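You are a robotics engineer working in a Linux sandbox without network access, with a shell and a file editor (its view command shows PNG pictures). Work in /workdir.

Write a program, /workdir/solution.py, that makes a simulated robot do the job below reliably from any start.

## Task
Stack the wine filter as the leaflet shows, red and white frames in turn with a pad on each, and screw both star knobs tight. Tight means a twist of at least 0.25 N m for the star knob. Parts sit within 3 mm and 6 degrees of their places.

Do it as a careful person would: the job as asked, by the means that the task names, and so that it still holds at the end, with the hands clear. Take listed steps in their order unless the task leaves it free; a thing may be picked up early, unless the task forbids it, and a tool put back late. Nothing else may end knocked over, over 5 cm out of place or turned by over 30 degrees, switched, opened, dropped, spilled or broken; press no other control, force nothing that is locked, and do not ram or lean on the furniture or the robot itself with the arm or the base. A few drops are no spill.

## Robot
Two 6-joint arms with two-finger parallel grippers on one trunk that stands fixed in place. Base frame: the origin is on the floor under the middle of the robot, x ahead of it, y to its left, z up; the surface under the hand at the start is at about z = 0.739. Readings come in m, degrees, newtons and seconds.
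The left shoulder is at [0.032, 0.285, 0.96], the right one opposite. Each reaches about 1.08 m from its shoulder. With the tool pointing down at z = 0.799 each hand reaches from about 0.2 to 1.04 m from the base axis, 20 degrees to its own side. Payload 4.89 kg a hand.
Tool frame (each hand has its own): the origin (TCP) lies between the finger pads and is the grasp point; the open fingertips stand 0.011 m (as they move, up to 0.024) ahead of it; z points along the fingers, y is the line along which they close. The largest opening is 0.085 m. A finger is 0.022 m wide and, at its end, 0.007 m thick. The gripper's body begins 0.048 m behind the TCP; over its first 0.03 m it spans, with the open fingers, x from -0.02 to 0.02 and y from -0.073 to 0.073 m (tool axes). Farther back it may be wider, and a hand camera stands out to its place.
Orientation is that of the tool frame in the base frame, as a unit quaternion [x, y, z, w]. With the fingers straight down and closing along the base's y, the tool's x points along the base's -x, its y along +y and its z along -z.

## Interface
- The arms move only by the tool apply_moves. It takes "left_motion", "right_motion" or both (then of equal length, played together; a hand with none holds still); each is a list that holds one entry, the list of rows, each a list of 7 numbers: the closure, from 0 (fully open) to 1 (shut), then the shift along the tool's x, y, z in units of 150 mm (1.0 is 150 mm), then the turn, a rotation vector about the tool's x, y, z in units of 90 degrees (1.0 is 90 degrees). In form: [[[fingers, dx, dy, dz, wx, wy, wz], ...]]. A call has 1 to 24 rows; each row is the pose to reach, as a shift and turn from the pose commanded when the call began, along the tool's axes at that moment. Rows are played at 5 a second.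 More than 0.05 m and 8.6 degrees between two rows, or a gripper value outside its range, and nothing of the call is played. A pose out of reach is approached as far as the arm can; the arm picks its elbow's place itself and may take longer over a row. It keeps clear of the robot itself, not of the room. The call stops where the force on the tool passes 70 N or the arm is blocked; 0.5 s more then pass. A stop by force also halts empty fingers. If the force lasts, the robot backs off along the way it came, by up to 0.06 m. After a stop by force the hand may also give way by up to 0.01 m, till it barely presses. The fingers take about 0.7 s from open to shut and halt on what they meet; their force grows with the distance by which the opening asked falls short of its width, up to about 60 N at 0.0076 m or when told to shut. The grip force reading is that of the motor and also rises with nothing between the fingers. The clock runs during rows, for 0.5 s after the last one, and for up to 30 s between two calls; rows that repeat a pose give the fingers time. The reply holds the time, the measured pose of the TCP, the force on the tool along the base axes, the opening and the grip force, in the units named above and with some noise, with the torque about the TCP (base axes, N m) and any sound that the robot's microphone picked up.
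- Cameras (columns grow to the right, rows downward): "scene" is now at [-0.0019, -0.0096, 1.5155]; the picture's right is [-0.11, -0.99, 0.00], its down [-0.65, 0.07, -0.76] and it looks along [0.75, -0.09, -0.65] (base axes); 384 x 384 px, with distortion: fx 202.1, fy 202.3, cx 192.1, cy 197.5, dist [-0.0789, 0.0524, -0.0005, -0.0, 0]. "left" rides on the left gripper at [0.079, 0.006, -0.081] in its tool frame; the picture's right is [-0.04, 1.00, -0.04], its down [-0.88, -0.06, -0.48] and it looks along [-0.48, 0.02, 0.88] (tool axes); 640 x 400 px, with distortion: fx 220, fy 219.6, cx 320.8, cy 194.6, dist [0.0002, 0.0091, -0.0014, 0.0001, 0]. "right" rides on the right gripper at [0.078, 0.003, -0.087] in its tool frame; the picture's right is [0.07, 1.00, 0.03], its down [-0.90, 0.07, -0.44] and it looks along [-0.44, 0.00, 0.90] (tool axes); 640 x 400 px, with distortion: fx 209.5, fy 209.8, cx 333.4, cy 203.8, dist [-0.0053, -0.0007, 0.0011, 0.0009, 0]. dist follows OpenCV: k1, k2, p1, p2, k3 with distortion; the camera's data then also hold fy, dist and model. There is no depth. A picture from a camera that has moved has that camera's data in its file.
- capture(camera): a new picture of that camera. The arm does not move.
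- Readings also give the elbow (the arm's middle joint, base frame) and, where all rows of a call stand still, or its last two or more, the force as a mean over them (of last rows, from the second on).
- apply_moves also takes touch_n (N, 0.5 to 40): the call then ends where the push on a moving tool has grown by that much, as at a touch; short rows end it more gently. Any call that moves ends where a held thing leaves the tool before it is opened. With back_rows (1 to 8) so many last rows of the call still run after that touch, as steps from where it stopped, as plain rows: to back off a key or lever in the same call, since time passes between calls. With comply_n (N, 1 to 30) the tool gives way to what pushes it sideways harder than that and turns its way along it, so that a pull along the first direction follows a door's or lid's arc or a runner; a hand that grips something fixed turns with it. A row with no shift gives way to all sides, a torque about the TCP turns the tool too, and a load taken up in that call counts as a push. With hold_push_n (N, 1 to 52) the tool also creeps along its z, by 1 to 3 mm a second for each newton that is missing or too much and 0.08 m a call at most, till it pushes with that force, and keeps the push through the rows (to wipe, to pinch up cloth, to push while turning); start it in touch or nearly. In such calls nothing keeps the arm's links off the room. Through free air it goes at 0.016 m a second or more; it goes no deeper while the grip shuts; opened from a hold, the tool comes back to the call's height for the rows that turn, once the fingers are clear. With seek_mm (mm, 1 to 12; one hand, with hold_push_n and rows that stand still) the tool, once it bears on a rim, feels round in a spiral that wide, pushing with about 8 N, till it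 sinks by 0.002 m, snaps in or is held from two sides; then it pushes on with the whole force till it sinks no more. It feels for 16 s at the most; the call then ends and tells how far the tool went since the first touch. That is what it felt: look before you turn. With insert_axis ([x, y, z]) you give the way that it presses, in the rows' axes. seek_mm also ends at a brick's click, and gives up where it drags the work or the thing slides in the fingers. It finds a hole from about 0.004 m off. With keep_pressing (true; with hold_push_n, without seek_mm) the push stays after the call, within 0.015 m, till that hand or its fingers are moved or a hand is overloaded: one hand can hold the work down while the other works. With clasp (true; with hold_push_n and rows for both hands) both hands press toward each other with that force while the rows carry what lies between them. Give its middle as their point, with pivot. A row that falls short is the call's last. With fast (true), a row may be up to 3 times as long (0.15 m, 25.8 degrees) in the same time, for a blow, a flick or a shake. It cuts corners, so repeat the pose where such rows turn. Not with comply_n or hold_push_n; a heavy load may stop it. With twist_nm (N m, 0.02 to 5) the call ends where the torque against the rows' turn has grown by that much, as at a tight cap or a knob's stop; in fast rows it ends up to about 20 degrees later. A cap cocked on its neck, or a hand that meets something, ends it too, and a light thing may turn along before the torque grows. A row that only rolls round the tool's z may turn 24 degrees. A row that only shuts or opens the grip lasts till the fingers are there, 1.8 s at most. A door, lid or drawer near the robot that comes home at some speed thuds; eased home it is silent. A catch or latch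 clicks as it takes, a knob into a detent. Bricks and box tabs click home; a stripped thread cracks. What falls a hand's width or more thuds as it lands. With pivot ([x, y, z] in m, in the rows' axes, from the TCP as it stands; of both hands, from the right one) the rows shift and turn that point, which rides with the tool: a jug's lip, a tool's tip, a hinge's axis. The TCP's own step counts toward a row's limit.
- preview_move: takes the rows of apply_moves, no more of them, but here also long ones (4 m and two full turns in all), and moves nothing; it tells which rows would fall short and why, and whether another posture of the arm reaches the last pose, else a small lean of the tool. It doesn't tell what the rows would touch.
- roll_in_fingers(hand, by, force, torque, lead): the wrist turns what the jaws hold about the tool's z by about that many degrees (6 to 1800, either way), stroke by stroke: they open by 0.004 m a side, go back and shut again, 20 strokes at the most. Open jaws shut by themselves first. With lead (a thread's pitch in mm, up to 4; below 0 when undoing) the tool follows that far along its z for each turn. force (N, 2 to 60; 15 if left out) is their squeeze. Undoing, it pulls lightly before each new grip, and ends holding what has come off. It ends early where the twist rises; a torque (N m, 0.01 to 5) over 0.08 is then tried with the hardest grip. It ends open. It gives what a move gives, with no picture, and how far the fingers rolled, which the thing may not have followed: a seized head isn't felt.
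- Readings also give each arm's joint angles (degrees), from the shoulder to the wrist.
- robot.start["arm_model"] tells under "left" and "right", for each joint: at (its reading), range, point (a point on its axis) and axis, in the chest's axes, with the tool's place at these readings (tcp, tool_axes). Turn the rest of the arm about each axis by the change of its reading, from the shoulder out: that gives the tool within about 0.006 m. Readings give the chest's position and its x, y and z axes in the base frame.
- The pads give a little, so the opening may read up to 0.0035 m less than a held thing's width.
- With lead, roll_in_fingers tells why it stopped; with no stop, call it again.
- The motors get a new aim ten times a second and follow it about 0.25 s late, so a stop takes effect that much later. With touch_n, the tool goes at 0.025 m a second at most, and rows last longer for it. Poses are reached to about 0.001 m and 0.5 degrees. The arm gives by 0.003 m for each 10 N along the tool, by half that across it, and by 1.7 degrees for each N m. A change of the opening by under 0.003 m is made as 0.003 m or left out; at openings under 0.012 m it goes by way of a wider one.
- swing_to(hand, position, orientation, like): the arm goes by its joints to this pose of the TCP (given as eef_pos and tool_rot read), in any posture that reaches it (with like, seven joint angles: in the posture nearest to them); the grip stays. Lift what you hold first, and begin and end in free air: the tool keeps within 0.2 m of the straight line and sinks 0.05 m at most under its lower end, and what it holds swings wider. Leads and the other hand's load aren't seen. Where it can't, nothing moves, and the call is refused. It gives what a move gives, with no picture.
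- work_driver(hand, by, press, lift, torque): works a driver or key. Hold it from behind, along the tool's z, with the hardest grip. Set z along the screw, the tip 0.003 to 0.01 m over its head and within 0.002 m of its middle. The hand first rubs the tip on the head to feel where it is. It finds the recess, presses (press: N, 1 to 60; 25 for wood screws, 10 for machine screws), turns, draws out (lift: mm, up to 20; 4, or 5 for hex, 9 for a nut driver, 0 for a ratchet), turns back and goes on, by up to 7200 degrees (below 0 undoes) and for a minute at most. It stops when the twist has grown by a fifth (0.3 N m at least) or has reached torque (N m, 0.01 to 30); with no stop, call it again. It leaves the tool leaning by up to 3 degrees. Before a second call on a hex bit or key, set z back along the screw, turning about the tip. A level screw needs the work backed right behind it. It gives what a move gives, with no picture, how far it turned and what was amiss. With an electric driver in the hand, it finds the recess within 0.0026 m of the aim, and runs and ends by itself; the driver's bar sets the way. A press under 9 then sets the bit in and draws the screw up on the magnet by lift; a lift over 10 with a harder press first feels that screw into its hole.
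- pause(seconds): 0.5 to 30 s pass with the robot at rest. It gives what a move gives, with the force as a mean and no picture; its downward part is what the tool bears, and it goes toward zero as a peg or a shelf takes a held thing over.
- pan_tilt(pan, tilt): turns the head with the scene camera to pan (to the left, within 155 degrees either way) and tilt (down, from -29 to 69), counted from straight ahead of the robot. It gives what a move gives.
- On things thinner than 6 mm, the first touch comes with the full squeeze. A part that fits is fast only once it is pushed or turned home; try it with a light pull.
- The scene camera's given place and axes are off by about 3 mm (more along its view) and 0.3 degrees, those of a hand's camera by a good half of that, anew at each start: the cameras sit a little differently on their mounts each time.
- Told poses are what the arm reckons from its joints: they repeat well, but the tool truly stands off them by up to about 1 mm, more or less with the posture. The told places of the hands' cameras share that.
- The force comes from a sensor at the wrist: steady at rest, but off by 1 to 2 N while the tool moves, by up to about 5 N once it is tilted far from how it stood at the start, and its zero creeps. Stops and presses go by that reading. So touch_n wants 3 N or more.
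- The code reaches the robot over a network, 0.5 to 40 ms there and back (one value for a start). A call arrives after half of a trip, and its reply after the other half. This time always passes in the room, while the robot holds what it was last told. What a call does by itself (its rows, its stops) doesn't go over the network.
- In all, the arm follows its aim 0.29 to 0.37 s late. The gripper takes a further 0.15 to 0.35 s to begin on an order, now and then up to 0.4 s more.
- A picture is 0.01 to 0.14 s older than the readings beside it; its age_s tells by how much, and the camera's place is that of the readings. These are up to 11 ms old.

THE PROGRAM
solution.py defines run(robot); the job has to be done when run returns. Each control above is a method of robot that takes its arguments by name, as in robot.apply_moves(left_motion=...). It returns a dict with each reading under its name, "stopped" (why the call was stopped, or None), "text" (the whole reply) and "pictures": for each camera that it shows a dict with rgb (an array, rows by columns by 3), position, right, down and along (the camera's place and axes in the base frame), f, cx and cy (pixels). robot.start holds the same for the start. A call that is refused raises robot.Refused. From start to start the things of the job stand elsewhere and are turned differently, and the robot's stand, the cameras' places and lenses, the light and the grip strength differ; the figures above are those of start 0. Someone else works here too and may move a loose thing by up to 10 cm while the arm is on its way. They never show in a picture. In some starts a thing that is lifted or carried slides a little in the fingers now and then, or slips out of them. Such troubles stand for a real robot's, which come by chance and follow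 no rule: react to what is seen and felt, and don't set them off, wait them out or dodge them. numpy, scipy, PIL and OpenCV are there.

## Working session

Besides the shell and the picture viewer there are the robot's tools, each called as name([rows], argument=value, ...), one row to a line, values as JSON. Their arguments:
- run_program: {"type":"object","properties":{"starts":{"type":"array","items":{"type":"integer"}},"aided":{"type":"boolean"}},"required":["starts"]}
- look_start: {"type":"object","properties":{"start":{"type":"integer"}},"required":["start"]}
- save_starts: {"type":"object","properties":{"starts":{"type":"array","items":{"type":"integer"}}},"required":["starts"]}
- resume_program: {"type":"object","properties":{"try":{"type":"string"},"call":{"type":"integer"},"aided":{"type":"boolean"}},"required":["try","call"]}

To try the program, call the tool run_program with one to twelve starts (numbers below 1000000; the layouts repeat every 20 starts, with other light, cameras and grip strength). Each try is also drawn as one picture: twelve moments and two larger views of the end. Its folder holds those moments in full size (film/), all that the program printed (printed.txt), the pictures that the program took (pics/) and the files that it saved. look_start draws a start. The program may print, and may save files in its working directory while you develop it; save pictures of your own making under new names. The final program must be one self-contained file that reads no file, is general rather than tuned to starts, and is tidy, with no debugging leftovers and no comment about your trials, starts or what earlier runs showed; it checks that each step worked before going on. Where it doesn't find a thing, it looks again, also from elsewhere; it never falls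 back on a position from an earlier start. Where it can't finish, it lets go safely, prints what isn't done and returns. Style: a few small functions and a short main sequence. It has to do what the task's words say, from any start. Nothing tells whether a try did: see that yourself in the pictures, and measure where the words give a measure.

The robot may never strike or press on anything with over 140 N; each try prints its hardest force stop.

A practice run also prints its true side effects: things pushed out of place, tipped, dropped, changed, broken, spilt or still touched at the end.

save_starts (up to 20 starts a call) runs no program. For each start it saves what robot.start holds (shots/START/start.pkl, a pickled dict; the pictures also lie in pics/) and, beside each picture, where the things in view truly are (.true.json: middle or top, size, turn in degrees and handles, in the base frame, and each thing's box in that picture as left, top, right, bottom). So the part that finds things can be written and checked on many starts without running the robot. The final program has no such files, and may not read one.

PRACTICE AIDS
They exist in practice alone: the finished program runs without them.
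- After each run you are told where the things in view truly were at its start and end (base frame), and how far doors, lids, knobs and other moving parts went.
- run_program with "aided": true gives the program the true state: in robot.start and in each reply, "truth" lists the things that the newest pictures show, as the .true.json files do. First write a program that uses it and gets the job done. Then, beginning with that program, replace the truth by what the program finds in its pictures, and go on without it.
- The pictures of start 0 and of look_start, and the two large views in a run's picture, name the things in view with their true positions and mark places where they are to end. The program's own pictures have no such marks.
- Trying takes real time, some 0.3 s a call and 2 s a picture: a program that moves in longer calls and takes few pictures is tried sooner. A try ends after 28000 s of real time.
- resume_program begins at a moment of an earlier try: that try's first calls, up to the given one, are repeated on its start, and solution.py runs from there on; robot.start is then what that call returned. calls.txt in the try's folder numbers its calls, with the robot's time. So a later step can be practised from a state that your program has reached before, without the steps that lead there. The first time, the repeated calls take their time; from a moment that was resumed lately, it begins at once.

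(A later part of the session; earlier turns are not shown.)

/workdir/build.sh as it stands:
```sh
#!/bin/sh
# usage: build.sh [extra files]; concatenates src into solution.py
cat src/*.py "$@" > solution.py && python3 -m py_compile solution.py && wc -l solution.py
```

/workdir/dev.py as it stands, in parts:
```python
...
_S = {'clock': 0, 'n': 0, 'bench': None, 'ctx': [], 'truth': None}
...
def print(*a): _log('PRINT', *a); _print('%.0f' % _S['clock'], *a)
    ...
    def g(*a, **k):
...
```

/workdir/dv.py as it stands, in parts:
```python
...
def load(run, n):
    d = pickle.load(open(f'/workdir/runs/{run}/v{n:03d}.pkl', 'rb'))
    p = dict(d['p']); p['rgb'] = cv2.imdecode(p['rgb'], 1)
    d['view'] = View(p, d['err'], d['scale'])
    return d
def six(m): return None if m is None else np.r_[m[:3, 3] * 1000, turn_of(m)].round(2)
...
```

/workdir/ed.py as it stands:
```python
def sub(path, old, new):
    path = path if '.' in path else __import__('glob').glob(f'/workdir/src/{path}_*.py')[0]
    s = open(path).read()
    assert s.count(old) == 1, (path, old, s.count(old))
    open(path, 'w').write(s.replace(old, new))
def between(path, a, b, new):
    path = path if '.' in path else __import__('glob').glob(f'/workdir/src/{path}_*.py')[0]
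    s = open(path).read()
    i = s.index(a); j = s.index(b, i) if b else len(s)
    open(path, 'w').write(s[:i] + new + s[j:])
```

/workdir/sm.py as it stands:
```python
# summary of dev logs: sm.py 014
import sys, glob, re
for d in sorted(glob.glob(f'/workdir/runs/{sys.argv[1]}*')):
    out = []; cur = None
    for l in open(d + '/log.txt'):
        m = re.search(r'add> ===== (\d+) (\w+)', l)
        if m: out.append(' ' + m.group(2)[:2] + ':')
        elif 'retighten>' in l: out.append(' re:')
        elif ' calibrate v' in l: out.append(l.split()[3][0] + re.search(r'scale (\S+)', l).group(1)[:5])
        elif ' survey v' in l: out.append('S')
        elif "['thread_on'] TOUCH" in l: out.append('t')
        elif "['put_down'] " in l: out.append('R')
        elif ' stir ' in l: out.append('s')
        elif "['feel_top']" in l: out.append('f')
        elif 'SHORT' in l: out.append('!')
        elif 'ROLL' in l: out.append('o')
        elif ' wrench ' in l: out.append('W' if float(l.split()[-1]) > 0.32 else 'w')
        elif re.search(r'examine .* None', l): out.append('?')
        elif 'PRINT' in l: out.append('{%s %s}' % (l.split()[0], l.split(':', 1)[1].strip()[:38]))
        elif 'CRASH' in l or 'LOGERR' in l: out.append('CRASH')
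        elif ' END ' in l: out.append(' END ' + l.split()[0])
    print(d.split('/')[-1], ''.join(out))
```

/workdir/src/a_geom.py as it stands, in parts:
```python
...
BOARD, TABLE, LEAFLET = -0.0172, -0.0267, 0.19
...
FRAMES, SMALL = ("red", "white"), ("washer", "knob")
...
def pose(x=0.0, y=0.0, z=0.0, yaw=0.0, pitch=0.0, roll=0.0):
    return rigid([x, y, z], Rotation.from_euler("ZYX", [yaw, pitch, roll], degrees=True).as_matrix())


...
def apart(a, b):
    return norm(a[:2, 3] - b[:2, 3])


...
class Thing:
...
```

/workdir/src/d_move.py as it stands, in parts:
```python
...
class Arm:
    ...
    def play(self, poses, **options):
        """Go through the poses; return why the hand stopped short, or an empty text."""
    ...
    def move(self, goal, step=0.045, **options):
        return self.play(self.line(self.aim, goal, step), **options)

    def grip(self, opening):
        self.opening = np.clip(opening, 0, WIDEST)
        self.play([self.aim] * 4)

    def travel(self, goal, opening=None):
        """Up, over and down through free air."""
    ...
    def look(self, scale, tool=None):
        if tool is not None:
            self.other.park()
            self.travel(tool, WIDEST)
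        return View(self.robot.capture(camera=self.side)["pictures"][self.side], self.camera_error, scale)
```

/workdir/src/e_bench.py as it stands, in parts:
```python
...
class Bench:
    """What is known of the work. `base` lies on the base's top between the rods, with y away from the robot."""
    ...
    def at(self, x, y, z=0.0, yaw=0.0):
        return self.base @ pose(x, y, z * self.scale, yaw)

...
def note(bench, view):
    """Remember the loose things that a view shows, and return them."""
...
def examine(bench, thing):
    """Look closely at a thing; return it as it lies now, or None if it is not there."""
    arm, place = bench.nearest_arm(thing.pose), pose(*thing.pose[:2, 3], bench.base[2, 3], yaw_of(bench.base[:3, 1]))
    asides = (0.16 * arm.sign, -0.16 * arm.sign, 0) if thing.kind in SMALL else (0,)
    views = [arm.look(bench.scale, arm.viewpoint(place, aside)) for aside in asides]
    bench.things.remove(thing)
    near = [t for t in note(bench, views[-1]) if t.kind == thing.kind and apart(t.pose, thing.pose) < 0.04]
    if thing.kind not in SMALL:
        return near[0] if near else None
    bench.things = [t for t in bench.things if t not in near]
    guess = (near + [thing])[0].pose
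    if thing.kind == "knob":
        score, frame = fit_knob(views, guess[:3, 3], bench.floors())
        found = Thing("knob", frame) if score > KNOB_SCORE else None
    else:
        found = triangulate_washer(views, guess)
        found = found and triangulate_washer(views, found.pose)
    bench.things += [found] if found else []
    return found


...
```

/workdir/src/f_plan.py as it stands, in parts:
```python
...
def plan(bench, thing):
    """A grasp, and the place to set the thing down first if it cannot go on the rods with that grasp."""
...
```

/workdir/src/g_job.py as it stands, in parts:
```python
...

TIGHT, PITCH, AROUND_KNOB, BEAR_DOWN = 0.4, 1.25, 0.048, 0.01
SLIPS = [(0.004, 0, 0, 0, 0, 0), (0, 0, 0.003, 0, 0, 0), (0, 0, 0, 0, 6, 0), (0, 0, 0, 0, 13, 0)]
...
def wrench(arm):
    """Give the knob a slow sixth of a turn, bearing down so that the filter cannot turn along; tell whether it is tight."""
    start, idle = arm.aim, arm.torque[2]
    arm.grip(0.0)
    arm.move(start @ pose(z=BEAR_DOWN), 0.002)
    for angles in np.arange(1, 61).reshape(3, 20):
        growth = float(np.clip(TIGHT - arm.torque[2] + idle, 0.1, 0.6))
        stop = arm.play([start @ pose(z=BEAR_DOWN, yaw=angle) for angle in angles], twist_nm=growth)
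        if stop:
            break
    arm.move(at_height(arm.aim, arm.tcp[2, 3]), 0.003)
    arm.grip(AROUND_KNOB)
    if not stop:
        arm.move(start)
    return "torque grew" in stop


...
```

run_program(starts=[60,61,56], aided=true)

```text
start 60: the program ran to its end; ended at 1427 s after 497 calls; force stops 0; side effects: none; picture: runs/015_start60/film.png
truly, at the start (base frame, m): red filter frame middle [0.723, 0.269, 0.754], turned -114.0 degrees; filter pad middle [0.781, 0.127, 0.76], turned -151.0 degrees; white filter frame middle [0.925, -0.407, 0.754], turned 42.0 degrees; filter pad middle [0.791, -0.292, 0.76], turned -148.0 degrees; red filter frame middle [0.986, 0.27, 0.754], turned 4.0 degrees; filter pad middle [0.938, 0.13, 0.76], turned 150.0 degrees; white filter frame middle [0.732, -0.421, 0.754], turned -14.0 degrees; filter pad middle [0.939, -0.288, 0.76], turned 14.0 degrees; pressure plate middle [0.947, -0.043, 0.761], turned 104.0 degrees; washer middle [0.871, 0.042, 0.757], turned 63.0 degrees; washer middle [0.867, -0.21, 0.757], turned 103.0 degrees; star knob middle [0.765, 0.023, 0.761], turned -85.0 degrees; star knob middle [0.676, -0.116, 0.751], turned -51.0 degrees
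truly, at the end (base frame, m): red filter frame middle [0.83, -0.083, 0.771], turned 91.0 degrees; filter pad middle [0.83, -0.083, 0.793], turned -90.0 degrees; white filter frame middle [0.831, -0.084, 0.815], turned 90.0 degrees; filter pad middle [0.83, -0.083, 0.778], turned 91.0 degrees; red filter frame middle [0.831, -0.084, 0.8], turned -89.0 degrees; filter pad middle [0.83, -0.082, 0.822], turned 90.0 degrees; white filter frame middle [0.831, -0.083, 0.785], turned 91.0 degrees; filter pad middle [0.83, -0.082, 0.807], turned 91.0 degrees; pressure plate middle [0.83, -0.083, 0.836], turned 90.0 degrees; washer middle [0.83, -0.033, 0.832], turned 40.0 degrees; washer middle [0.83, -0.135, 0.832], turned 105.0 degrees; star knob middle [0.83, -0.032, 0.846], turned -142.0 degrees; star knob middle [0.83, -0.134, 0.846], turned -107.0 degrees
truly, parts that move: red gift box front wall turns from 90 (shut) to 0 (open) degrees: 0 at the start, 0 to 0 on the way, 0 at the end; red gift box right inner wall turns from 90 (shut) to 0 (open) degrees: 0 at the start, 0 to 0 on the way, 0 at the end; red gift box right front ear turns from 90 (shut) to 0 (open) degrees: -0 at the start, -0 to -0 on the way, -0 at the end
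186 red frame: the grasp missed

start 61: the program ran to its end; ended at 1283 s after 448 calls; force stops 0; side effects: none; picture: runs/015_start61/film.png
truly, at the start (base frame, m): red filter frame middle [0.697, 0.518, 0.753], turned -31.0 degrees; filter pad middle [0.712, 0.39, 0.758], turned -173.0 degrees; white filter frame middle [1.022, -0.13, 0.753], turned 165.0 degrees; filter pad middle [0.787, -0.034, 0.758], turned -161.0 degrees; red filter frame middle [0.915, 0.631, 0.748], turned 17.0 degrees; filter pad middle [0.88, 0.421, 0.758], turned -180.0 degrees; white filter frame middle [0.747, -0.196, 0.752], turned 16.0 degrees; filter pad middle [0.953, 0.002, 0.758], turned -149.0 degrees; pressure plate middle [0.924, 0.218, 0.76], turned 144.0 degrees; washer middle [0.82, 0.322, 0.756], turned -80.0 degrees; washer middle [0.864, 0.073, 0.756], turned -58.0 degrees; star knob middle [0.628, 0.234, 0.751], turned 158.0 degrees; star knob middle [0.687, 0.122, 0.751], turned 170.0 degrees; filter base middle [0.789, 0.186, 0.799], turned -80.0 degrees; grey plastic board middle [0.833, 0.194, 0.747], turned -80.0 degrees
truly, at the end (base frame, m): white filter frame middle [0.798, 0.188, 0.816], turned -78.0 degrees; red filter frame middle [0.798, 0.187, 0.801], turned -77.0 degrees; white filter frame middle [0.798, 0.188, 0.785], turned -78.0 degrees; filter pad middle [0.799, 0.188, 0.824], turned 102.0 degrees; pressure plate middle [0.799, 0.189, 0.838], turned 102.0 degrees; star knob middle [0.787, 0.24, 0.849], turned -162.0 degrees; star knob middle [0.809, 0.136, 0.849], turned -50.0 degrees
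truly, parts that move: red gift box right front ear turns from 90 (shut) to 0 (open) degrees: -0 at the start, -0 to -0 on the way, -0 at the end
384 white frame: it left the fingers
415 white frame: it left the fingers

start 56: the program ran to its end; ended at 748 s after 353 calls; force stops 1, the hardest at 94 N; side effects: none; picture: runs/015_start56/film.png
truly, at the start (base frame, m): red filter frame middle [0.708, 0.233, 0.748], turned -63.0 degrees; filter pad middle [0.781, 0.075, 0.756], turned -162.0 degrees; white filter frame middle [0.929, -0.537, 0.747], turned -92.0 degrees; filter pad middle [0.756, -0.341, 0.756], turned 163.0 degrees; red filter frame middle [0.963, 0.25, 0.747], turned 91.0 degrees; filter pad middle [0.94, 0.066, 0.756], turned 162.0 degrees; white filter frame middle [0.762, -0.476, 0.75], turned 100.0 degrees; filter pad middle [0.913, -0.353, 0.756], turned 170.0 degrees; pressure plate middle [0.935, -0.211, 0.757], turned 126.0 degrees; washer middle [0.848, -0.267, 0.753], turned -94.0 degrees; star knob middle [0.745, -0.008, 0.757], turned -103.0 degrees; star knob middle [0.663, -0.177, 0.748], turned -168.0 degrees; filter base middle [0.802, -0.138, 0.797], turned -94.0 degrees
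truly, at the end (base frame, m): red filter frame middle [0.813, -0.138, 0.768], turned -93.0 degrees; filter pad middle [0.812, -0.138, 0.791], turned -94.0 degrees; white filter frame middle [0.812, -0.139, 0.815], turned 86.0 degrees; filter pad middle [0.812, -0.138, 0.776], turned 86.0 degrees; red filter frame middle [0.812, -0.139, 0.799], turned -94.0 degrees; filter pad middle [0.812, -0.139, 0.822], turned -94.0 degrees; white filter frame middle [0.813, -0.139, 0.783], turned -94.0 degrees; filter pad middle [0.812, -0.139, 0.807], turned 86.0 degrees; pressure plate middle [0.812, -0.139, 0.837], turned 86.0 degrees; washer middle [0.86, -0.017, 0.753], turned 79.0 degrees; washer middle [0.623, -0.03, 0.736], turned -95.0 degrees; star knob middle [0.745, -0.008, 0.757], turned -103.0 degrees; star knob middle [0.663, -0.177, 0.748], turned -168.0 degrees
truly, parts that move: red gift box left inner wall turns from 90 (shut) to 0 (open) degrees: 0 at the start, 0 to 0 on the way, 0 at the end; red gift box left front ear turns from 90 (shut) to 0 (open) degrees: -0 at the start, -0 to -0 on the way, -0 at the end
301 pad: the grasp missed
604 washer: the grasp missed
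657 washer: it left the fingers
676 washer: it left the fingers
696 washer: it left the fingers
716 washer: it left the fingers
740 washer: it left the fingers
743 Stopped: the washer cannot be fitted. Not done: washer, washer, star knob, star knob
```

```bash
cd /workdir && python3 sm.py 015; awk '/===== 9 washer/,0' runs/015_start56/log.txt | cut -c1-170 | head -42; grep -B8 "grasp missed" runs/015_start56/log.txt | head -9 | cut -c1-170
```

```text
015_start56 r1.038S re: pa: wh: pa:R{301.4 the grasp missed}? re:R pa: wh: pa: pl: wa:{604.0 the grasp missed}R{657.0 it left the fingers}{676.1 it left the fingers}{696.4 it left the fingers}{716.5 it left the fingers}t{740.0 it left the fingers}{743.3 the washer cannot be fitted. Not done:} END 747.8
015_start60 r0.971S re:R{186.2 the grasp missed}? pa: wh: pa:R re:R pa: wh: pa:R pl:R?S wa:? wa:t kn:tooowoWf kn:tooowoWf re:W re:W END 1427.0
015_start61 l1.016S re: pa:s wh: pa: re: pa: wh:{384.2 it left the fingers}{414.7 it left the fingers}R pa: pl: wa: wa: kn:RtooowoWf kn:RtooowoWf re:W re:W END 1283.0
 583.5  add> ===== 9 washer cpu 56
 590.7   examine v65 washer [125.1  44.2  -7.8   0.    0.   -0. ] -> [125.5  44.5  -8.6   0.    0.   -0. ]
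 590.7   plan right cost 234 tip [4. 0. 2.] lean 20 place [ -80.  -210.   -25.2    0.     0.    -0. ]
 600.4      . r ['pick']  [121.2  45.1  15.1] lag [-0.5  0.6  0.4] [ 0.2  0.  -0.2] F [0.4 0.2 1. ] w 0.036
 604.0   PRINT washer: the grasp missed
 609.4     find_barbs v66 [-0.23 -0.03  0.21]
 609.4    see_fitted v66 None
 616.4   examine v69 washer [125.5  44.5  -8.6   0.    0.   -0. ] -> [126.1  44.9  -8.7   0.    0.   -0. ]
 616.4   plan right cost 234 tip [-2.  0. -0.] lean 10 place [ -80.  -210.   -25.2    0.     0.    -0. ]
 625.6      . r ['pick']  [128.2  44.8  13.4] lag [ 0.2 -0.1 -0.5] [-0.2  0.1  0.1] F [ 0.7  0.1 -0.2] w 0.036
 627.6   pick 0.0234 [-0.  0.  0.]
 636.4      . r ['put_down'] TOUCH [ -77.4 -210.2   -2.2] lag [ 0.7 -0.2  0. ] [-0.2  0.1  0.1] F [ 0.4 -0.4  0.2] w 0.0234
 648.1   examine v72 washer [ -80.  -210.   -25.2    0.     0.    -0. ] -> [ -80.2 -209.9  -25.     0.     0.    -0. ]
 648.1   plan right cost 1 tip [ 0.  0. -5.] lean 0 place None
 654.8      . r ['pick'] TOUCH [ -80.1 -209.5   -4.9] lag [ 0.1  0.4 -0. ] [ 0.   0.2 -0.1] F [ 0.5 -0.4  1.1] w 0.036
 657.0    STOP stopped in row 4 (right hand): the held thing left the tool; the commanded pose is now the measured one
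 657.0   PRINT washer: it left the fingers
 661.2     find_barbs v73 [-0.31  0.1   0.24]
 661.2    see_fitted v73 None
 667.8   examine v76 washer [ -80.2 -209.9  -25.     0.     0.    -0. ] -> [ -77.4 -209.3  -24.9    0.     0.    -0. ]
 667.8   plan right cost 1 tip [ 0.  0. -5.] lean 0 place None
 674.4      . r ['pick'] TOUCH [ -77.9 -209.1   -4.7] lag [-0.5  0.2 -0. ] [0.3 0.1 0.1] F [ 0.3 -0.4  0.7] w 0.036
 676.1    STOP stopped in row 2 (right hand): the held thing left the tool; the commanded pose is now the measured one
 676.1   PRINT washer: it left the fingers
 680.3     find_barbs v77 [-0.03 -0.01  0.16]
 680.3    see_fitted v77 None
 686.9   examine v80 washer [ -77.4 -209.3  -24.9    0.     0.    -0. ] -> [ -84.2 -209.3  -25.     0.     0.    -0. ]
 686.9   plan right cost 1 tip [ 0.  0. -5.] lean 0 place None
 693.7      . r ['pick'] TOUCH [ -84.2 -209.6   -5. ] lag [ 0.1 -0.3  0. ] [0.1 0.2 0.1] F [ 0.4 -0.3  0.8] w 0.036
 695.5   pick 0.0234 [ 0.02 -0.   -2.02]
 696.4    STOP stopped in row 3 (right hand): the held thing left the tool; the commanded pose is now the measured one
 696.4   PRINT washer: it left the fingers
 700.7     find_barbs v81 [-0.37 -0.03  0.31]
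 700.7    see_fitted v81 None
 707.4   examine v84 washer [ -84.2 -209.3  -25.     0.     0.    -0. ] -> [ -80.7 -209.2  -25.2    0.     0.    -0. ]
 707.4   plan right cost 1 tip [ 0.  0. -5.] lean 0 place None
 714.3      . r ['pick'] TOUCH [ -81.  -209.2   -4.9] lag [-0.2 -0.  -0. ] [ 0.2  0.1 -0.1] F [ 0.4 -0.2  0.8] w 0.0367
 716.5    STOP stopped in row 4 (right hand): the held thing left the tool; the commanded pose is now the measured one
 716.5   PRINT washer: it left the fingers
 720.8     find_barbs v85 [-0.5  -0.12  0.29]
 720.8    see_fitted v85 None
 727.4   examine v88 washer [ -80.7 -209.2  -25.2    0.     0.    -0. ] -> [ -86.2 -208.3  -25.     0.     0.    -0. ]
 248.4   examine v34 pad [-210.8  -44.9   -4.4    0.    -0.2  -67.8] -> [-211.2  -45.    -4.3   -0.1   -0.1  -67.8]
 248.4   plan left cost 82 tip [-58.   0.  -6.] lean 0 place [ -80.  -210.   -23.8    0.     0.   180. ]
 263.8      . l ['pick']  [-233.2    9.4   13.6] lag [-0.1  0.5  1.5] [-0.2 -0.2 -0.2] F [0.3 0.2 0.6] w 0.0403
 266.2   pick 0.028 [ 0. -0. -0.]
 276.4      . l ['put_down'] TOUCH [ -21.9 -209.3   -4.4] lag [-0.1  0.7 -0. ] [0.  0.  0.1] F [ 0.1 -0.1  0.6] w 0.028
 288.8   examine v35 pad [ -80.  -210.   -23.8    0.     0.   180. ] -> [ -81.2 -210.7  -23.5    0.    -0.3 -179.2]
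 288.8   plan right cost 3 tip [58.  0. -6.] lean 0 place None
 297.6      . r ['pick'] TOUCH [-139.2 -211.6   -5.4] lag [ 0.2 -0.1 -0. ] [ 0.1 -0.1 -0.3] F [ 0.6 -0.4  0.9] w 0.0399
 301.4   PRINT pad: the grasp missed
```

```bash
cd /workdir && awk '/===== 11 knob/,0' runs/015_start60/log.txt | grep -v "\['thread_on'\]  " | sed -E "s/\] \[[^]]*\] F/] F/; s/ +/ /g" | cut -c1-150 | head -110
```

```text
 828.5 add> ===== 11 knob cpu 82
 835.5 examine v101 knob [ 29.3 -151.8 -8. 0. 0. 102.8] -> [ 29.4 -151.7 -8. 0. 0. 98.8]
 835.5 plan right cost 0 tip [ 0. 0. -6.] lean 0 place None
 842.6 . r ['pick'] [ 29.5 -151.5 9. ] lag [0. 0.2 0.5] F [-0.7 0.2 0.2] w 0.0432
 844.6 pick 0.0299 [-0. -0. 0.]
 848.5 see_held v102 [ 0. 0. 0. -0. -0. 0.] at [ 50.13 0.09 111.7 ] yaw -59.99 tilt 0.1
 852.7 . r ['thread_on'] TOUCH [ 51. -0.5 111.7] lag [ 0.4 -0.5 0. ] F [-0.2 -1.1 0.2] w 0.0299
 852.7 see_held v103 [ 0. 0. 0. -0. -0. 0.] at [50.95 -0.52 95.2 ] yaw -60.10 tilt 0.0
 854.3 . r ['start_thread'] TOUCH [ 51. -0.5 111.7] lag [ 0.4 -0.5 0. ] F [-0.4 -0.7 0.4] w 0.0299
 858.0 . r ['start_thread'] [ 51.4 -0.5 111.3] lag [ 0.8 -0.5 1.1] F [ 2.5 -6.5 2.2] w 0.0299 T [-0.08 -0.02 0.03] yaw 91.3
 918.6 ROLL ['fingers rolled: 840.0', 'strokes: 6'] [ 50.4 -0.7 109.2 0.2 -0.5 0.1] [0.3 0.4 0. ] [-0.05 0.04 0. ] 0.0447
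 976.4 ROLL ['fingers rolled: 840.0', 'strokes: 6'] [ 51.1 -1. 107.5 0.9 0.1 -0.1] [ 0.5 -0.1 -0.3] [0.02 0.07 0. ] 0.0447
1031.8 STOP the twist at the wrist rose to the torque asked for
1031.8 ROLL ['fingers rolled: 655.0', 'strokes: 6', 'stopped: the twist at the wrist rose to the torque asked for'] [ 51.2 -0.6 107. 0.6 -0.4 32.2] [0
1034.6 wrench> yaw -148.6
1036.7 . r ['wrench'] [ 51. -0.8 107.4] lag [-0.3 -0.2 0.4] F [-0.8 0.5 0.4] w 0.0348
1038.5 . r ['wrench'] [ 51. -0.8 107.4] lag [-0.3 -0.2 10.4] F [ 0.2 -3.2 18.3] w 0.0348
1043.2 . r ['wrench'] [ 50.8 -0.9 107.3] lag [-0.4 -0.3 10.3] F [ 1. -4. 18.7] w 0.0348 T [-0.11 0.3 0.09] yaw -168.3
1047.8 . r ['wrench'] [ 50.8 -0.8 107.2] lag [-0.4 -0.2 10.2] F [ 0.6 -3.6 17.7] w 0.0348 T [-0.16 0.24 0.13] yaw 171.9
1052.5 . r ['wrench'] [ 50.8 -0.7 107.2] lag [-0.5 -0.1 10.2] F [-1.2 -3.9 17.3] w 0.0348 T [-0.13 0.07 0.17] yaw 151.5
1053.9 . r ['wrench'] [ 50.8 -0.7 107.2] lag [-0.5 -0.1 0. ] F [-1.3 -1.3 0.2] w 0.0348
1055.8 . r ['wrench'] [ 50.8 -0.7 107.2] lag [-0.5 -0.1 0. ] F [-0.8 0.2 -0.3] w 0.0481
1058.0 . r ['wrench'] [ 51.6 -0.8 107.2] lag [ 0.3 -0.2 0.2] F [-1.3 0. 0.1] w 0.0481
1058.0 wrench 0.0
1070.8 STOP the twist at the wrist rose to the torque asked for
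1070.8 ROLL ['fingers rolled: 0.0', 'strokes: 2', 'stopped: the twist at the wrist rose to the torque asked for'] [ 51.1 -1.2 107.7 -0.1 -0.1 120.4] [
1072.3 wrench> yaw -148.4
1074.3 . r ['wrench'] [ 51.1 -1.1 107.9] lag [0. 0.1 0.2] F [-0.3 0.2 0.6] w 0.0348
1076.2 . r ['wrench'] [ 51.1 -1.2 107.9] lag [ 0. 0. 10.2] F [ 0.9 -3.1 17.7] w 0.0348
1083.6 . r ['wrench'] [ 50.9 -1.2 107.8] lag [-0.2 0. 10.1] F [ 1.4 -4.4 16.8] w 0.0348 T [-0.16 -0.01 0.18] yaw -168.1
1090.7 . r ['wrench'] [ 50.7 -1.1 107.7] lag [-0.4 0.1 10. ] F [ 0.9 -4.6 17.5] w 0.0348 T [-0.35 0. 0.27] yaw 171.6
1091.8 STOP stopped in row 3 (right hand): the torque grew by the amount asked; the commanded pose is now the measured one
1091.8 . r ['wrench'] TOUCH [ 50.7 -1.2 107.7] lag [0. 0. 0.] F [-0.8 -1.6 3.2] w 0.0348 T [-0.18 -0.06 -0.05] yaw 170.5
1092.6 . r ['wrench'] [ 50.7 -1.2 107.7] lag [0. 0. 0.] F [ 0.6 -0.1 2.5] w 0.0348
1094.9 . r ['wrench'] [ 50.7 -1.2 107.7] lag [0. 0. 0.] F [-0.6 0.1 -0.1] w 0.0481
1094.9 wrench 1.0
1097.8 find_barbs v104 [-0.04 0.29 -0.18]
1102.5 . r ['feel_top'] TOUCH [ 50.6 0.6 115.9] lag [ 0.1 0.6 -0. ] F [-1. 0.1 0. ] w 0.0
1102.5 feel_top -0.4
1102.5 add> ===== 12 knob cpu 85
1109.6 examine v107 knob [-107.1 -59.9 1.3 0. 0. 124.8] -> [-107.6 -60. 1.3 0. 0. 122.8]
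1109.6 plan right cost 1 tip [ 0. 0. -6.] lean 0 place None
1117.5 . r ['pick'] [-107.4 -59.8 17.7] lag [ 0.2 0.1 -0.1] F [-0.9 0. 0.2] w 0.0432
1119.6 pick 0.0299 [-0. -0. 0.]
1123.1 see_held v108 [-0. 0. 0. -0. -0. 0.] at [-50.26 -0.33 111.1 ] yaw -59.77 tilt 0.1
1127.2 . r ['thread_on'] TOUCH [-50.6 -0.5 110.7] lag [-0. -0.5 0. ] F [-1.3 -2.8 0.3] w 0.0299
1127.2 see_held v109 [-0. 0. 0. -0. -0. 0.] at [-50.55 -0.45 94.2 ] yaw -60.35 tilt 0.2
1128.9 . r ['start_thread'] TOUCH [-50.6 -0.5 110.7] lag [-0. -0.5 0. ] F [-0.8 -1.2 0. ] w 0.0299
1132.6 . r ['start_thread'] [-50.7 -0.4 110.3] lag [-0.1 -0.4 1.1] F [-1.2 0.5 2.8] w 0.0299 T [-0.09 0.29 0.03] yaw 91.0
1193.1 ROLL ['fingers rolled: 840.0', 'strokes: 6'] [-50.8 -0.6 109.1 0.5 -0.5 -0.6] [ 0.4 0.8 -0.5] [-0.1 0.07 0.01] 0.0447
1251.4 ROLL ['fingers rolled: 840.0', 'strokes: 6'] [-50.6 -0.5 107. 0.1 -0.4 0. ] [ 0. 0.8 -0.2] [-0.11 0. 0.01] 0.0447
1307.2 STOP the twist at the wrist rose to the torque asked for
1307.2 ROLL ['fingers rolled: 639.0', 'strokes: 6', 'stopped: the twist at the wrist rose to the torque asked for'] [-50.6 -0.1 105.1 0.4 -0.6 63.7] [
1309.4 wrench> yaw -148.8
1311.5 . r ['wrench'] [-51. -0.3 105.5] lag [-0.4 -0.2 0.4] F [-0.8 -0.3 -0.3] w 0.0312
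1313.3 . r ['wrench'] [-50.9 -0.3 105.5] lag [-0.3 -0.2 10.4] F [ 0.9 -3.6 17.5] w 0.0312
1318.1 . r ['wrench'] [-50.9 -0.2 105.5] lag [-0.3 -0.1 10.4] F [ 0.6 -4.4 16.6] w 0.0307 T [-0.26 0. 0.09] yaw -168.5
1322.7 . r ['wrench'] [-50.8 -0.1 105.4] lag [-0.2 0. 10.3] F [ 0.2 -3.4 17.4] w 0.0307 T [-0.16 0.21 0.13] yaw 171.6
1327.4 . r ['wrench'] [-50.8 -0.1 105.4] lag [-0.2 0. 10.3] F [ 1.5 -2.8 17.1] w 0.0307 T [-0.08 0.47 0.16] yaw 152.0
1328.8 . r ['wrench'] [-50.8 -0.1 105.4] lag [-0.2 0. 0. ] F [-1.6 0.7 -0.2] w 0.0307
1330.9 . r ['wrench'] [-50.8 0. 105.4] lag [-0.2 0.1 0. ] F [-0.6 0.4 -0.1] w 0.0484
1333.1 . r ['wrench'] [-50.8 0.1 105.1] lag [-0.2 0.2 0. ] F [-0.7 0.1 -0.4] w 0.0484
1333.1 wrench 0.0
1346.4 STOP the twist at the wrist rose to the torque asked for
1346.4 ROLL ['fingers rolled: 0.0', 'strokes: 2', 'stopped: the twist at the wrist rose to the torque asked for'] [-50.3 -0.3 105.4 -0. -0.2 111.3] [ 
1348.0 wrench> yaw -148.9
1350.1 . r ['wrench'] [-50.4 -0.3 105.6] lag [-0.1 0. 0.2] F [-4. -2.3 0.7] w 0.032
1351.9 . r ['wrench'] [-50.4 -0.3 105.5] lag [-0.1 0. 10.1] F [-1.4 -7.5 19.1] w 0.0317
1359.0 . r ['wrench'] [-50.3 0. 104.7] lag [0. 0.3 9.3] F [-2.3 -8.2 17.5] w 0.0304 T [0.64 0.31 0.16] yaw -168.5
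1365.2 STOP stopped in row 17 (right hand): the torque grew by the amount asked; the commanded pose is now the measured one
1365.2 . r ['wrench'] TOUCH [-50.6 0.2 104. ] lag [0. 0. 0.] F [ 2.5 -2.7 2.5] w 0.0299 T [ 0.6 0.27 -0.12] yaw 176.6
1366.1 . r ['wrench'] [-50.8 0.4 104. ] lag [-0.1 0.2 0. ] F [1.7 2.2 0. ] w 0.0299
1368.4 . r ['wrench'] [-50.8 0.5 104. ] lag [-0.1 0.3 0. ] F [-0.4 0.3 -0.4] w 0.0476
1368.4 wrench 1.0
1371.3 find_barbs v110 [-0.11 0.76 -0.02]
1376.6 . r ['feel_top'] TOUCH [-50.1 -0. 116.1] lag [ 0.4 -0. -0. ] F [-0.4 -0.1 0.6] w 0.0
1376.6 feel_top -0.2
1376.6 retighten> =====
1381.5 . r ['retighten'] [ 50.5 -0.1 103.3] lag [-0.1 -0.1 0. ] F [-0.6 0.2 0.2] w 0.0481
1381.5 wrench> yaw 170.6
1383.5 . r ['wrench'] [ 50.7 0.7 103.6] lag [0.2 0.7 0.3] F [1.6 0.6 0.3] w 0.0328
1385.4 . r ['wrench'] [ 50.7 0.7 103.2] lag [0.2 0.7 9.9] F [ 0.3 -3.4 17. ] w 0.0325
1392.8 . r ['wrench'] [ 51.1 0.7 102. ] lag [0.6 0.7 8.7] F [ 5.5 -0.2 16.3] w 0.0299 T [ 0.47 -0.1 0.21] yaw 151.2
1399.5 . r ['wrench'] [ 52.2 0.2 101.8] lag [1.6 0.3 8.5] F [ 4.8 -5.9 17.5] w 0.0299 T [-0.85 0.14 0.58] yaw 131.4
1400.2 STOP stopped in row 1 (right hand): the torque grew by the amount asked; the commanded pose is now the measured one
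1400.2 . r ['wrench'] TOUCH [ 52.2 0.4 101.8] lag [0. 0. 0.] F [ 0.8 -2.8 3.4] w 0.0299 T [ 0.71 -0.12 -0.06] yaw 131.3
1401.0 . r ['wrench'] [ 52.2 0.4 101.8] lag [0. 0. 0.] F [2.6 1.6 0.3] w 0.0299
1403.3 . r ['wrench'] [ 52.3 0.4 101.7] lag [ 0.1 0.1 -0.1] F [-0.7 0.2 -0.1] w 0.0484
1403.3 wrench 1.0
1403.3 retighten> =====
1409.0 . r ['retighten'] [-50.4 0.2 103.1] lag [ 0.1 0.2 -0.2] F [-1.1 0. 0.4] w 0.0484
1409.0 wrench> yaw 176.3
1411.1 . r ['wrench'] [-50.4 0.7 103.3] lag [0.1 0.7 0. ] F [-5.5 0.9 -0.1] w 0.0304
1412.9 . r ['wrench'] [-50.6 0.9 102.7] lag [-0.1 0.9 9.4] F [ 5.3 1.1 17.3] w 0.0299
1417.6 . r ['wrench'] [-52. 0.7 102.1] lag [-1.5 0.7 8.8] F [-8.8 4.7 11.2] w 0.0299 T [-0.68 -0.21 0.51] yaw 157.5
1418.4 STOP stopped in row 2 (right hand): the torque grew by the amount asked; the commanded pose is now the measured one
1418.4 . r ['wrench'] TOUCH [-52.1 -0.4 102. ] lag [0. 0. 0.] F [ 1.4 -5. 2.8] w 0.0299 T [ 0.93 -0.18 0.01] yaw 157.3
1419.2 . r ['wrench'] [-52.2 -0.2 102. ] lag [-0.1 0.2 0. ] F [ 4. -1.1 0.1] w 0.0299
1421.1 . r ['wrench'] [-52.1 1. 102.1] lag [-0.1 1.4 0.1] F [-0.7 0.5 0.1] w 0.0484
1421.1 wrench 1.0
1427.0 END cpu 89
```

```bash
cd /workdir && awk '$1>727' runs/015_start56/log.txt | cut -c1-170 | head -14; grep -n "70 N\|force" runs/015_start56/log.txt | cut -c1-250; cat > rp.py <<'E'
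# replay note() over the saved views: rp.py RUN from to
from dv import *
class R: start=pickle.load(open('shots/0/start.pkl','rb'))
run=sys.argv[1]; b=Bench(R)
for n in range(int(sys.argv[2]),int(sys.argv[3])+1):
    d=load(run,n)
    if d['ctx'][-1] not in ('survey','examine'): continue
    b.base,b.scale=d['base'],d['scale']
    T=np.array([t['centre'] for t in d['truth'] or []] or [[0,0,0]]); N=[t['name'] for t in d['truth'] or []]
    for t in note(b,d['view']):
        key={'red':'red filter','white':'white filter','pad':'filter pad'}.get(t.kind,t.kind)
        e=min([norm(T[i,:2]-t.pose[:2,3]) for i in range(len(N)) if key in N[i]],default=9)
        if e>0.02: print(n,d['ctx'][-1],'FALSE',t.kind,six(inv(b.base)@t.pose).round())
E
python3 rp.py 015_start56 0 69; awk '/===== 11 knob/,0' runs/015_start61/log.txt | grep " T \|wrench \|STOP s" | sed -E "s/\] \[[^]]*\] F/] F/; s/ +/ /g" | cut -c1-150
```

```text
 727.4   examine v88 washer [ -80.7 -209.2  -25.2    0.     0.    -0. ] -> [ -86.2 -208.3  -25.     0.     0.    -0. ]
 727.4   plan right cost 1 tip [ 0.  0. -5.] lean 0 place None
 734.2      . r ['pick'] TOUCH [ -86.6 -208.8   -4.8] lag [-0.4 -0.5 -0. ] [0.  0.1 0.2] F [0.5 0.  0.9] w 0.0367
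 736.0   pick 0.0234 [ 0.01 -0.   -2.17]
 737.0    TEXT ['stops so far: 1, the hardest at 94 N']
 737.0    STOP stopped in row 2 (right hand): the force on the tool passed its limit at 94 N (the readings are from after the stop); the commanded pose is now the measure
 737.0      . r ['thread_on'] TOUCH [ -87.1 -208.5   -1.5] lag [0. 0. 0.] [-0.  0.  0.] F [ 1.1 -1.1  6.5] w 0.0171
 740.0    TEXT ['stops so far: 1, the hardest at 94 N']
 740.0      . r ['thread_on']  [ 53.9   0.2 119.7] lag [-0.1  0.1 -1.6] [ 0.1 -0.1 -0.2] F [ 0.6 -0.1  0.4] w 0.0203
 740.0   PRINT washer: it left the fingers
 741.3     TEXT ['stops so far: 1, the hardest at 94 N']
 743.3     TEXT ['stops so far: 1, the hardest at 94 N']
 743.3     find_barbs v89 [-0.54 -0.18  0.3 ]
 743.3    see_fitted v89 None
212: 737.0    STOP stopped in row 2 (right hand): the force on the tool passed its limit at 94 N (the readings are from after the stop); the commanded pose is now the measured one
30 examine FALSE knob [135.  37.   1.   0.   0. 144.]
 702.5 . l ['start_thread'] [ 53.6 -0.7 114.1] lag [ 0.7 -0.7 1. ] F [-0.1 -2.5 1.8] w 0.0313 T [0.02 0.11 0.06] yaw 40.1
 885.8 . l ['wrench'] [ 53.2 -0.4 110.4] lag [ 0.2 -0. 10.5] F [-2.2 -2. 19.9] w 0.0315 T [0.06 0.43 0.1 ] yaw 140.8
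 890.4 . l ['wrench'] [ 53.2 -0.2 110.3] lag [ 0.1 0.2 10.4] F [-2.5 -2.1 18.3] w 0.0315 T [-0.02 0.37 0.14] yaw 120.7
 895.0 . l ['wrench'] [ 53.2 -0.1 110.2] lag [ 0.2 0.3 10.3] F [-2.2 -1.3 17.9] w 0.0315 T [-0.07 0.41 0.16] yaw 100.9
 900.4 wrench 0.0
 925.6 . l ['wrench'] [ 53.2 -0.1 110.3] lag [-0.1 0.2 10. ] F [-1.6 -1.2 17.8] w 0.0315 T [0.06 0.45 0.22] yaw 140.7
 932.2 . l ['wrench'] [ 53.2 0. 110.2] lag [-0. 0.3 9.9] F [-1.8 -1.7 16.8] w 0.0315 T [-0.1 0.34 0.31] yaw 120.8
 933.4 STOP stopped in row 4 (left hand): the torque grew by the amount asked; the commanded pose is now the measured one
 933.4 . l ['wrench'] TOUCH [ 53.2 0. 110.2] lag [0. 0. 0.] F [-1.4 0.1 3. ] w 0.0315 T [-0.35 0.17 -0.06] yaw 118.8
 936.0 wrench 1.0
1010.7 . l ['start_thread'] [-52.6 -0.8 114. ] lag [ 0.3 -0.8 1.2] F [-0.1 -1.5 3.7] w 0.0313 T [0. 0.23 0.05] yaw 40.1
1194.1 . l ['wrench'] [-53.2 -0.2 109.7] lag [ 0.1 0.1 10.3] F [-1.3 -3.2 19.3] w 0.0357 T [-0.05 0.39 0.1 ] yaw 140.5
1198.7 . l ['wrench'] [-53.3 -0.1 109.6] lag [ 0. 0.2 10.2] F [-0.6 -2.6 19.2] w 0.0357 T [0.02 0.42 0.16] yaw 120.7
1203.3 . l ['wrench'] [-53.4 0. 109.6] lag [-0. 0.3 10.2] F [-0.3 0.5 17.3] w 0.0357 T [-0.46 0.28 0.2 ] yaw 100.9
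1209.6 wrench 0.0
1233.5 . l ['wrench'] [-52.4 -1.8 109.6] lag [0.4 0. 9.7] F [-6.9 -0.3 18.7] w 0.0313 T [-0.97 -0.02 0.36] yaw 140.8
1234.1 STOP stopped in row 1 (left hand): the torque grew by the amount asked; the commanded pose is now the measured one
1234.1 . l ['wrench'] TOUCH [-52.6 -1.8 109.6] lag [0. 0. 0.] F [ 5.5 3.1 -0.4] w 0.0313 T [-0.15 0.55 0.24] yaw 140.7
1237.4 wrench 1.0
1259.9 STOP stopped in row 3 (left hand): the torque grew by the amount asked; the commanded pose is now the measured one
1259.9 . l ['wrench'] TOUCH [ 52.9 -0.1 107.4] lag [0. 0. 0.] F [-0.7 -3.1 3.4] w 0.0336 T [ 0.12 0. -0.14] yaw 120.3
1262.5 wrench 1.0
1274.8 STOP stopped in row 7 (left hand): the torque grew by the amount asked; the commanded pose is now the measured one
1274.8 . l ['wrench'] TOUCH [-52.9 0. 106.7] lag [0. 0. 0.] F [-0.3 3.6 0.6] w 0.0313 T [-1.11 0.26 0.2 ] yaw 137.3
1278.0 wrench 1.0
```

```bash
cd /workdir && python3 - <<'E'
from ed import *
sub('g','''    for angles in np.arange(1, 61).reshape(3, 20):
        growth = float(np.clip(TIGHT - arm.torque[2] + idle, 0.1, 0.6))
        stop = arm.play([start @ pose(z=BEAR_DOWN, yaw=angle) for angle in angles], twist_nm=growth)
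        if stop:
            break
''','''    for angles in np.arange(1, 61).reshape(-1, 4):
        stop = arm.play([start @ pose(z=BEAR_DOWN, yaw=angle) for angle in angles], twist_nm=TIGHT + 0.1)
        tight = "torque grew" in stop or arm.torque[2] - idle > TIGHT
        if stop or tight:
            break
''')
sub('g','''    if not stop:
        arm.move(start)
    return "torque grew" in stop
''','''    if not tight:
        arm.move(start)
    return tight
''')
sub('g','BEAR_DOWN = 0.4,','BEAR_DOWN = 0.36,')
sub('e','''    bench.things += [found] if found else []
''','''    if found:
        bench.things = [t for t in bench.things if t.kind not in SMALL or apart(t.pose, found.pose) > 0.025] + [found]
''')
E
grep -E " 63[6-9]\.| 640\." runs/015_start56/calls.txt
cat > mkexp.py <<'E'
# mkexp.py RUN view_of_main view_of_helper > prelude: defines make_bench(robot)
import pickle,sys
run=sys.argv[1]; a,b=(pickle.load(open(f'runs/{run}/v{int(n):03d}.pkl','rb')) for n in sys.argv[2:4])
assert a['side']!=b['side']
print(f'''
def make_bench(robot):
    b=Bench(robot); _S['bench']=b
    if b.main.side!={a['side']!r}: b.main,b.helper=b.helper,b.main
    b.base=np.array({a['base'].tolist()}); b.scale={float(a['scale'])}
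    b.main.camera_error=np.array({a['err'].tolist()}); b.helper.camera_error=np.array({b['err'].tolist()})
    b.main.ceiling=b.helper.ceiling=b.base[2,3]+0.15
    b.bare=[b.at(x, -0.23, TABLE) for x in (-0.08,0,0.08)]
    return b
''')
E
python3 mkexp.py 015_start56 72 34 > exp.py; cat >> exp.py <<'E'
def _run(robot):
    b=make_bench(robot); arm=b.main; th=Thing('washer',b.base@pose(-.08,-.21,-.025)); b.things=[th]
    for press,extra,squeeze,slow in [(0.004,0.013,0.003,0),(0.004,0.006,0.003,0),(0.008,0.008,0.003,0),(0.004,0.008,0.0015,0),(0.0,0.008,0.0015,0),(0.004,0.008,0.008,0),(0.012,0.008,0.002,0),(0.002,0.008,0.002,0)]:
        try:
            th=examine(b,th); g,_=plan(b,th); tool=g.start@g.tool
            arm.travel(pose(z=0.02)@tool,g.width+extra)
            arm.move(tool,0.0025,touch_n=4); z0=arm.aim
            arm.move(pose(z=-press)@arm.aim,0.002); f0=arm.force[2]; zz=arm.tcp[2,3]
            arm.grip(g.width-squeeze); w1=arm.width; f1=arm.force[2]
            arm.look(b.scale)
            arm.move(pose(z=0.004)@z0,0.002); w2=arm.width
            arm.move(pose(z=0.06)@z0,0.02); arm.move(pose(x=0.04,z=0.06)@z0); arm.move(pose(z=0.01)@z0,0.02)
            arm.look(b.scale)
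            print('V',press,extra,squeeze,'F',f0,f1,'dz %.1f'%((zz-z0[2,3])*1000),'w',w1,w2,arm.width)
            arm.move(z0,0.002,touch_n=3); arm.grip(0.035)
        except Lost as e: print('V',press,extra,squeeze,e)
E
./build.sh dev.py exp.py
```

```text
287 636.4 s apply_moves
288 638.2 s apply_moves
289 640.2 s apply_moves
1206 solution.pyTraceback (most recent call last):
  File "/workdir/mkexp.py", line 4, in <module>
    assert a['side']!=b['side']
           ^^^^^^^^^^^^^^^^^^^^
AssertionError
```

```bash
cd /workdir && python3 -c "
import pickle
print([pickle.load(open(f'runs/015_start56/v{n:03d}.pkl','rb'))['side'][0] for n in range(8,40)])"; cp exp.py exp_body.py; (python3 mkexp.py 015_start56 72 20 || python3 mkexp.py 015_start56 72 10) > exp.py; cat exp_body.py >> exp.py; ./build.sh dev.py exp.py; grep -c make_bench solution.py
```

```text
['r', 'r', 'l', 'l', 'l', 'l', 'r', 'r', 'r', 'r', 'r', 'r', 'r', 'r', 'l', 'r', 'r', 'r', 'r', 'r', 'r', 'r', 'r', 'r', 'r', 'r', 'r', 'r', 'r', 'r', 'r', 'r']
1216 solution.py
2Traceback (most recent call last):
  File "/workdir/mkexp.py", line 4, in <module>
    assert a['side']!=b['side']
           ^^^^^^^^^^^^^^^^^^^^
AssertionError
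```

resume_program(try="015_start56", call=289, aided=true)

```text
start 56: the program ran to its end; ended at 808 s after 116 calls; force stops 0; side effects: the hand isn't clear of wf washer2; picture: runs/016_start56/film.png
truly, at the start (base frame, m): red filter frame middle [0.708, 0.233, 0.748], turned -63.0 degrees; filter pad middle [0.781, 0.075, 0.756], turned -162.0 degrees; white filter frame middle [0.929, -0.537, 0.747], turned -92.0 degrees; filter pad middle [0.756, -0.341, 0.756], turned 163.0 degrees; red filter frame middle [0.963, 0.25, 0.747], turned 91.0 degrees; filter pad middle [0.94, 0.066, 0.756], turned 162.0 degrees; white filter frame middle [0.762, -0.476, 0.75], turned 100.0 degrees; filter pad middle [0.913, -0.353, 0.756], turned 170.0 degrees; pressure plate middle [0.935, -0.211, 0.757], turned 126.0 degrees; washer middle [0.848, -0.267, 0.753], turned -94.0 degrees; star knob middle [0.745, -0.008, 0.757], turned -103.0 degrees; star knob middle [0.663, -0.177, 0.748], turned -168.0 degrees; filter base middle [0.802, -0.138, 0.797], turned -94.0 degrees
truly, at the end (base frame, m): red filter frame middle [0.813, -0.138, 0.768], turned -93.0 degrees; filter pad middle [0.812, -0.138, 0.791], turned -94.0 degrees; white filter frame middle [0.812, -0.139, 0.815], turned 86.0 degrees; filter pad middle [0.812, -0.138, 0.776], turned 86.0 degrees; red filter frame middle [0.812, -0.139, 0.799], turned -94.0 degrees; filter pad middle [0.812, -0.139, 0.822], turned -94.0 degrees; white filter frame middle [0.813, -0.139, 0.783], turned -94.0 degrees; filter pad middle [0.812, -0.139, 0.807], turned 86.0 degrees; pressure plate middle [0.812, -0.139, 0.837], turned 86.0 degrees; washer middle [0.608, -0.045, 0.736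], turned -84.0 degrees; star knob middle [0.745, -0.008, 0.757], turned -103.0 degrees; star knob middle [0.663, -0.177, 0.748], turned -168.0 degrees; filter base middle [0.802, -0.138, 0.797], turned -94.0 degrees; grey plastic board middle [0.846, -0.141, 0.744], turned -94.0 degrees; red gift box left front ear middle [0.589, 0.115, 0.431], turned to -0.0 degrees (shut 90.0, open 0.0); red gift box left inner wall middle [0.599, 0.227, 0.431], turned to 0.0 degrees (shut 90.0, open 0.0)
truly, parts that move: red gift box left inner wall turns from 90 (shut) to 0 (open) degrees: 0 at the start, 0 to 0 on the way, 0 at the end; red gift box left front ear turns from 90 (shut) to 0 (open) degrees: -0 at the start, -0 to -0 on the way, -0 at the end
659 V 0.004 0.013 0.003 it left the fingers
678 V 0.004 0.006 0.003 it left the fingers
698 V 0.008 0.008 0.003 it left the fingers
720 V 0.004 0.008 0.0015 F 9.2 11.5 dz -0.2 w 0.0234 0.0234 0.0234
742 V 0.0 0.008 0.0015 it left the fingers
765 V 0.004 0.008 0.008 F 9.0 11.2 dz -0.1 w 0.0234 0.0234 0.0234
789 V 0.012 0.008 0.002 it left the fingers
808 V 0.002 0.008 0.002 it left the fingers
```

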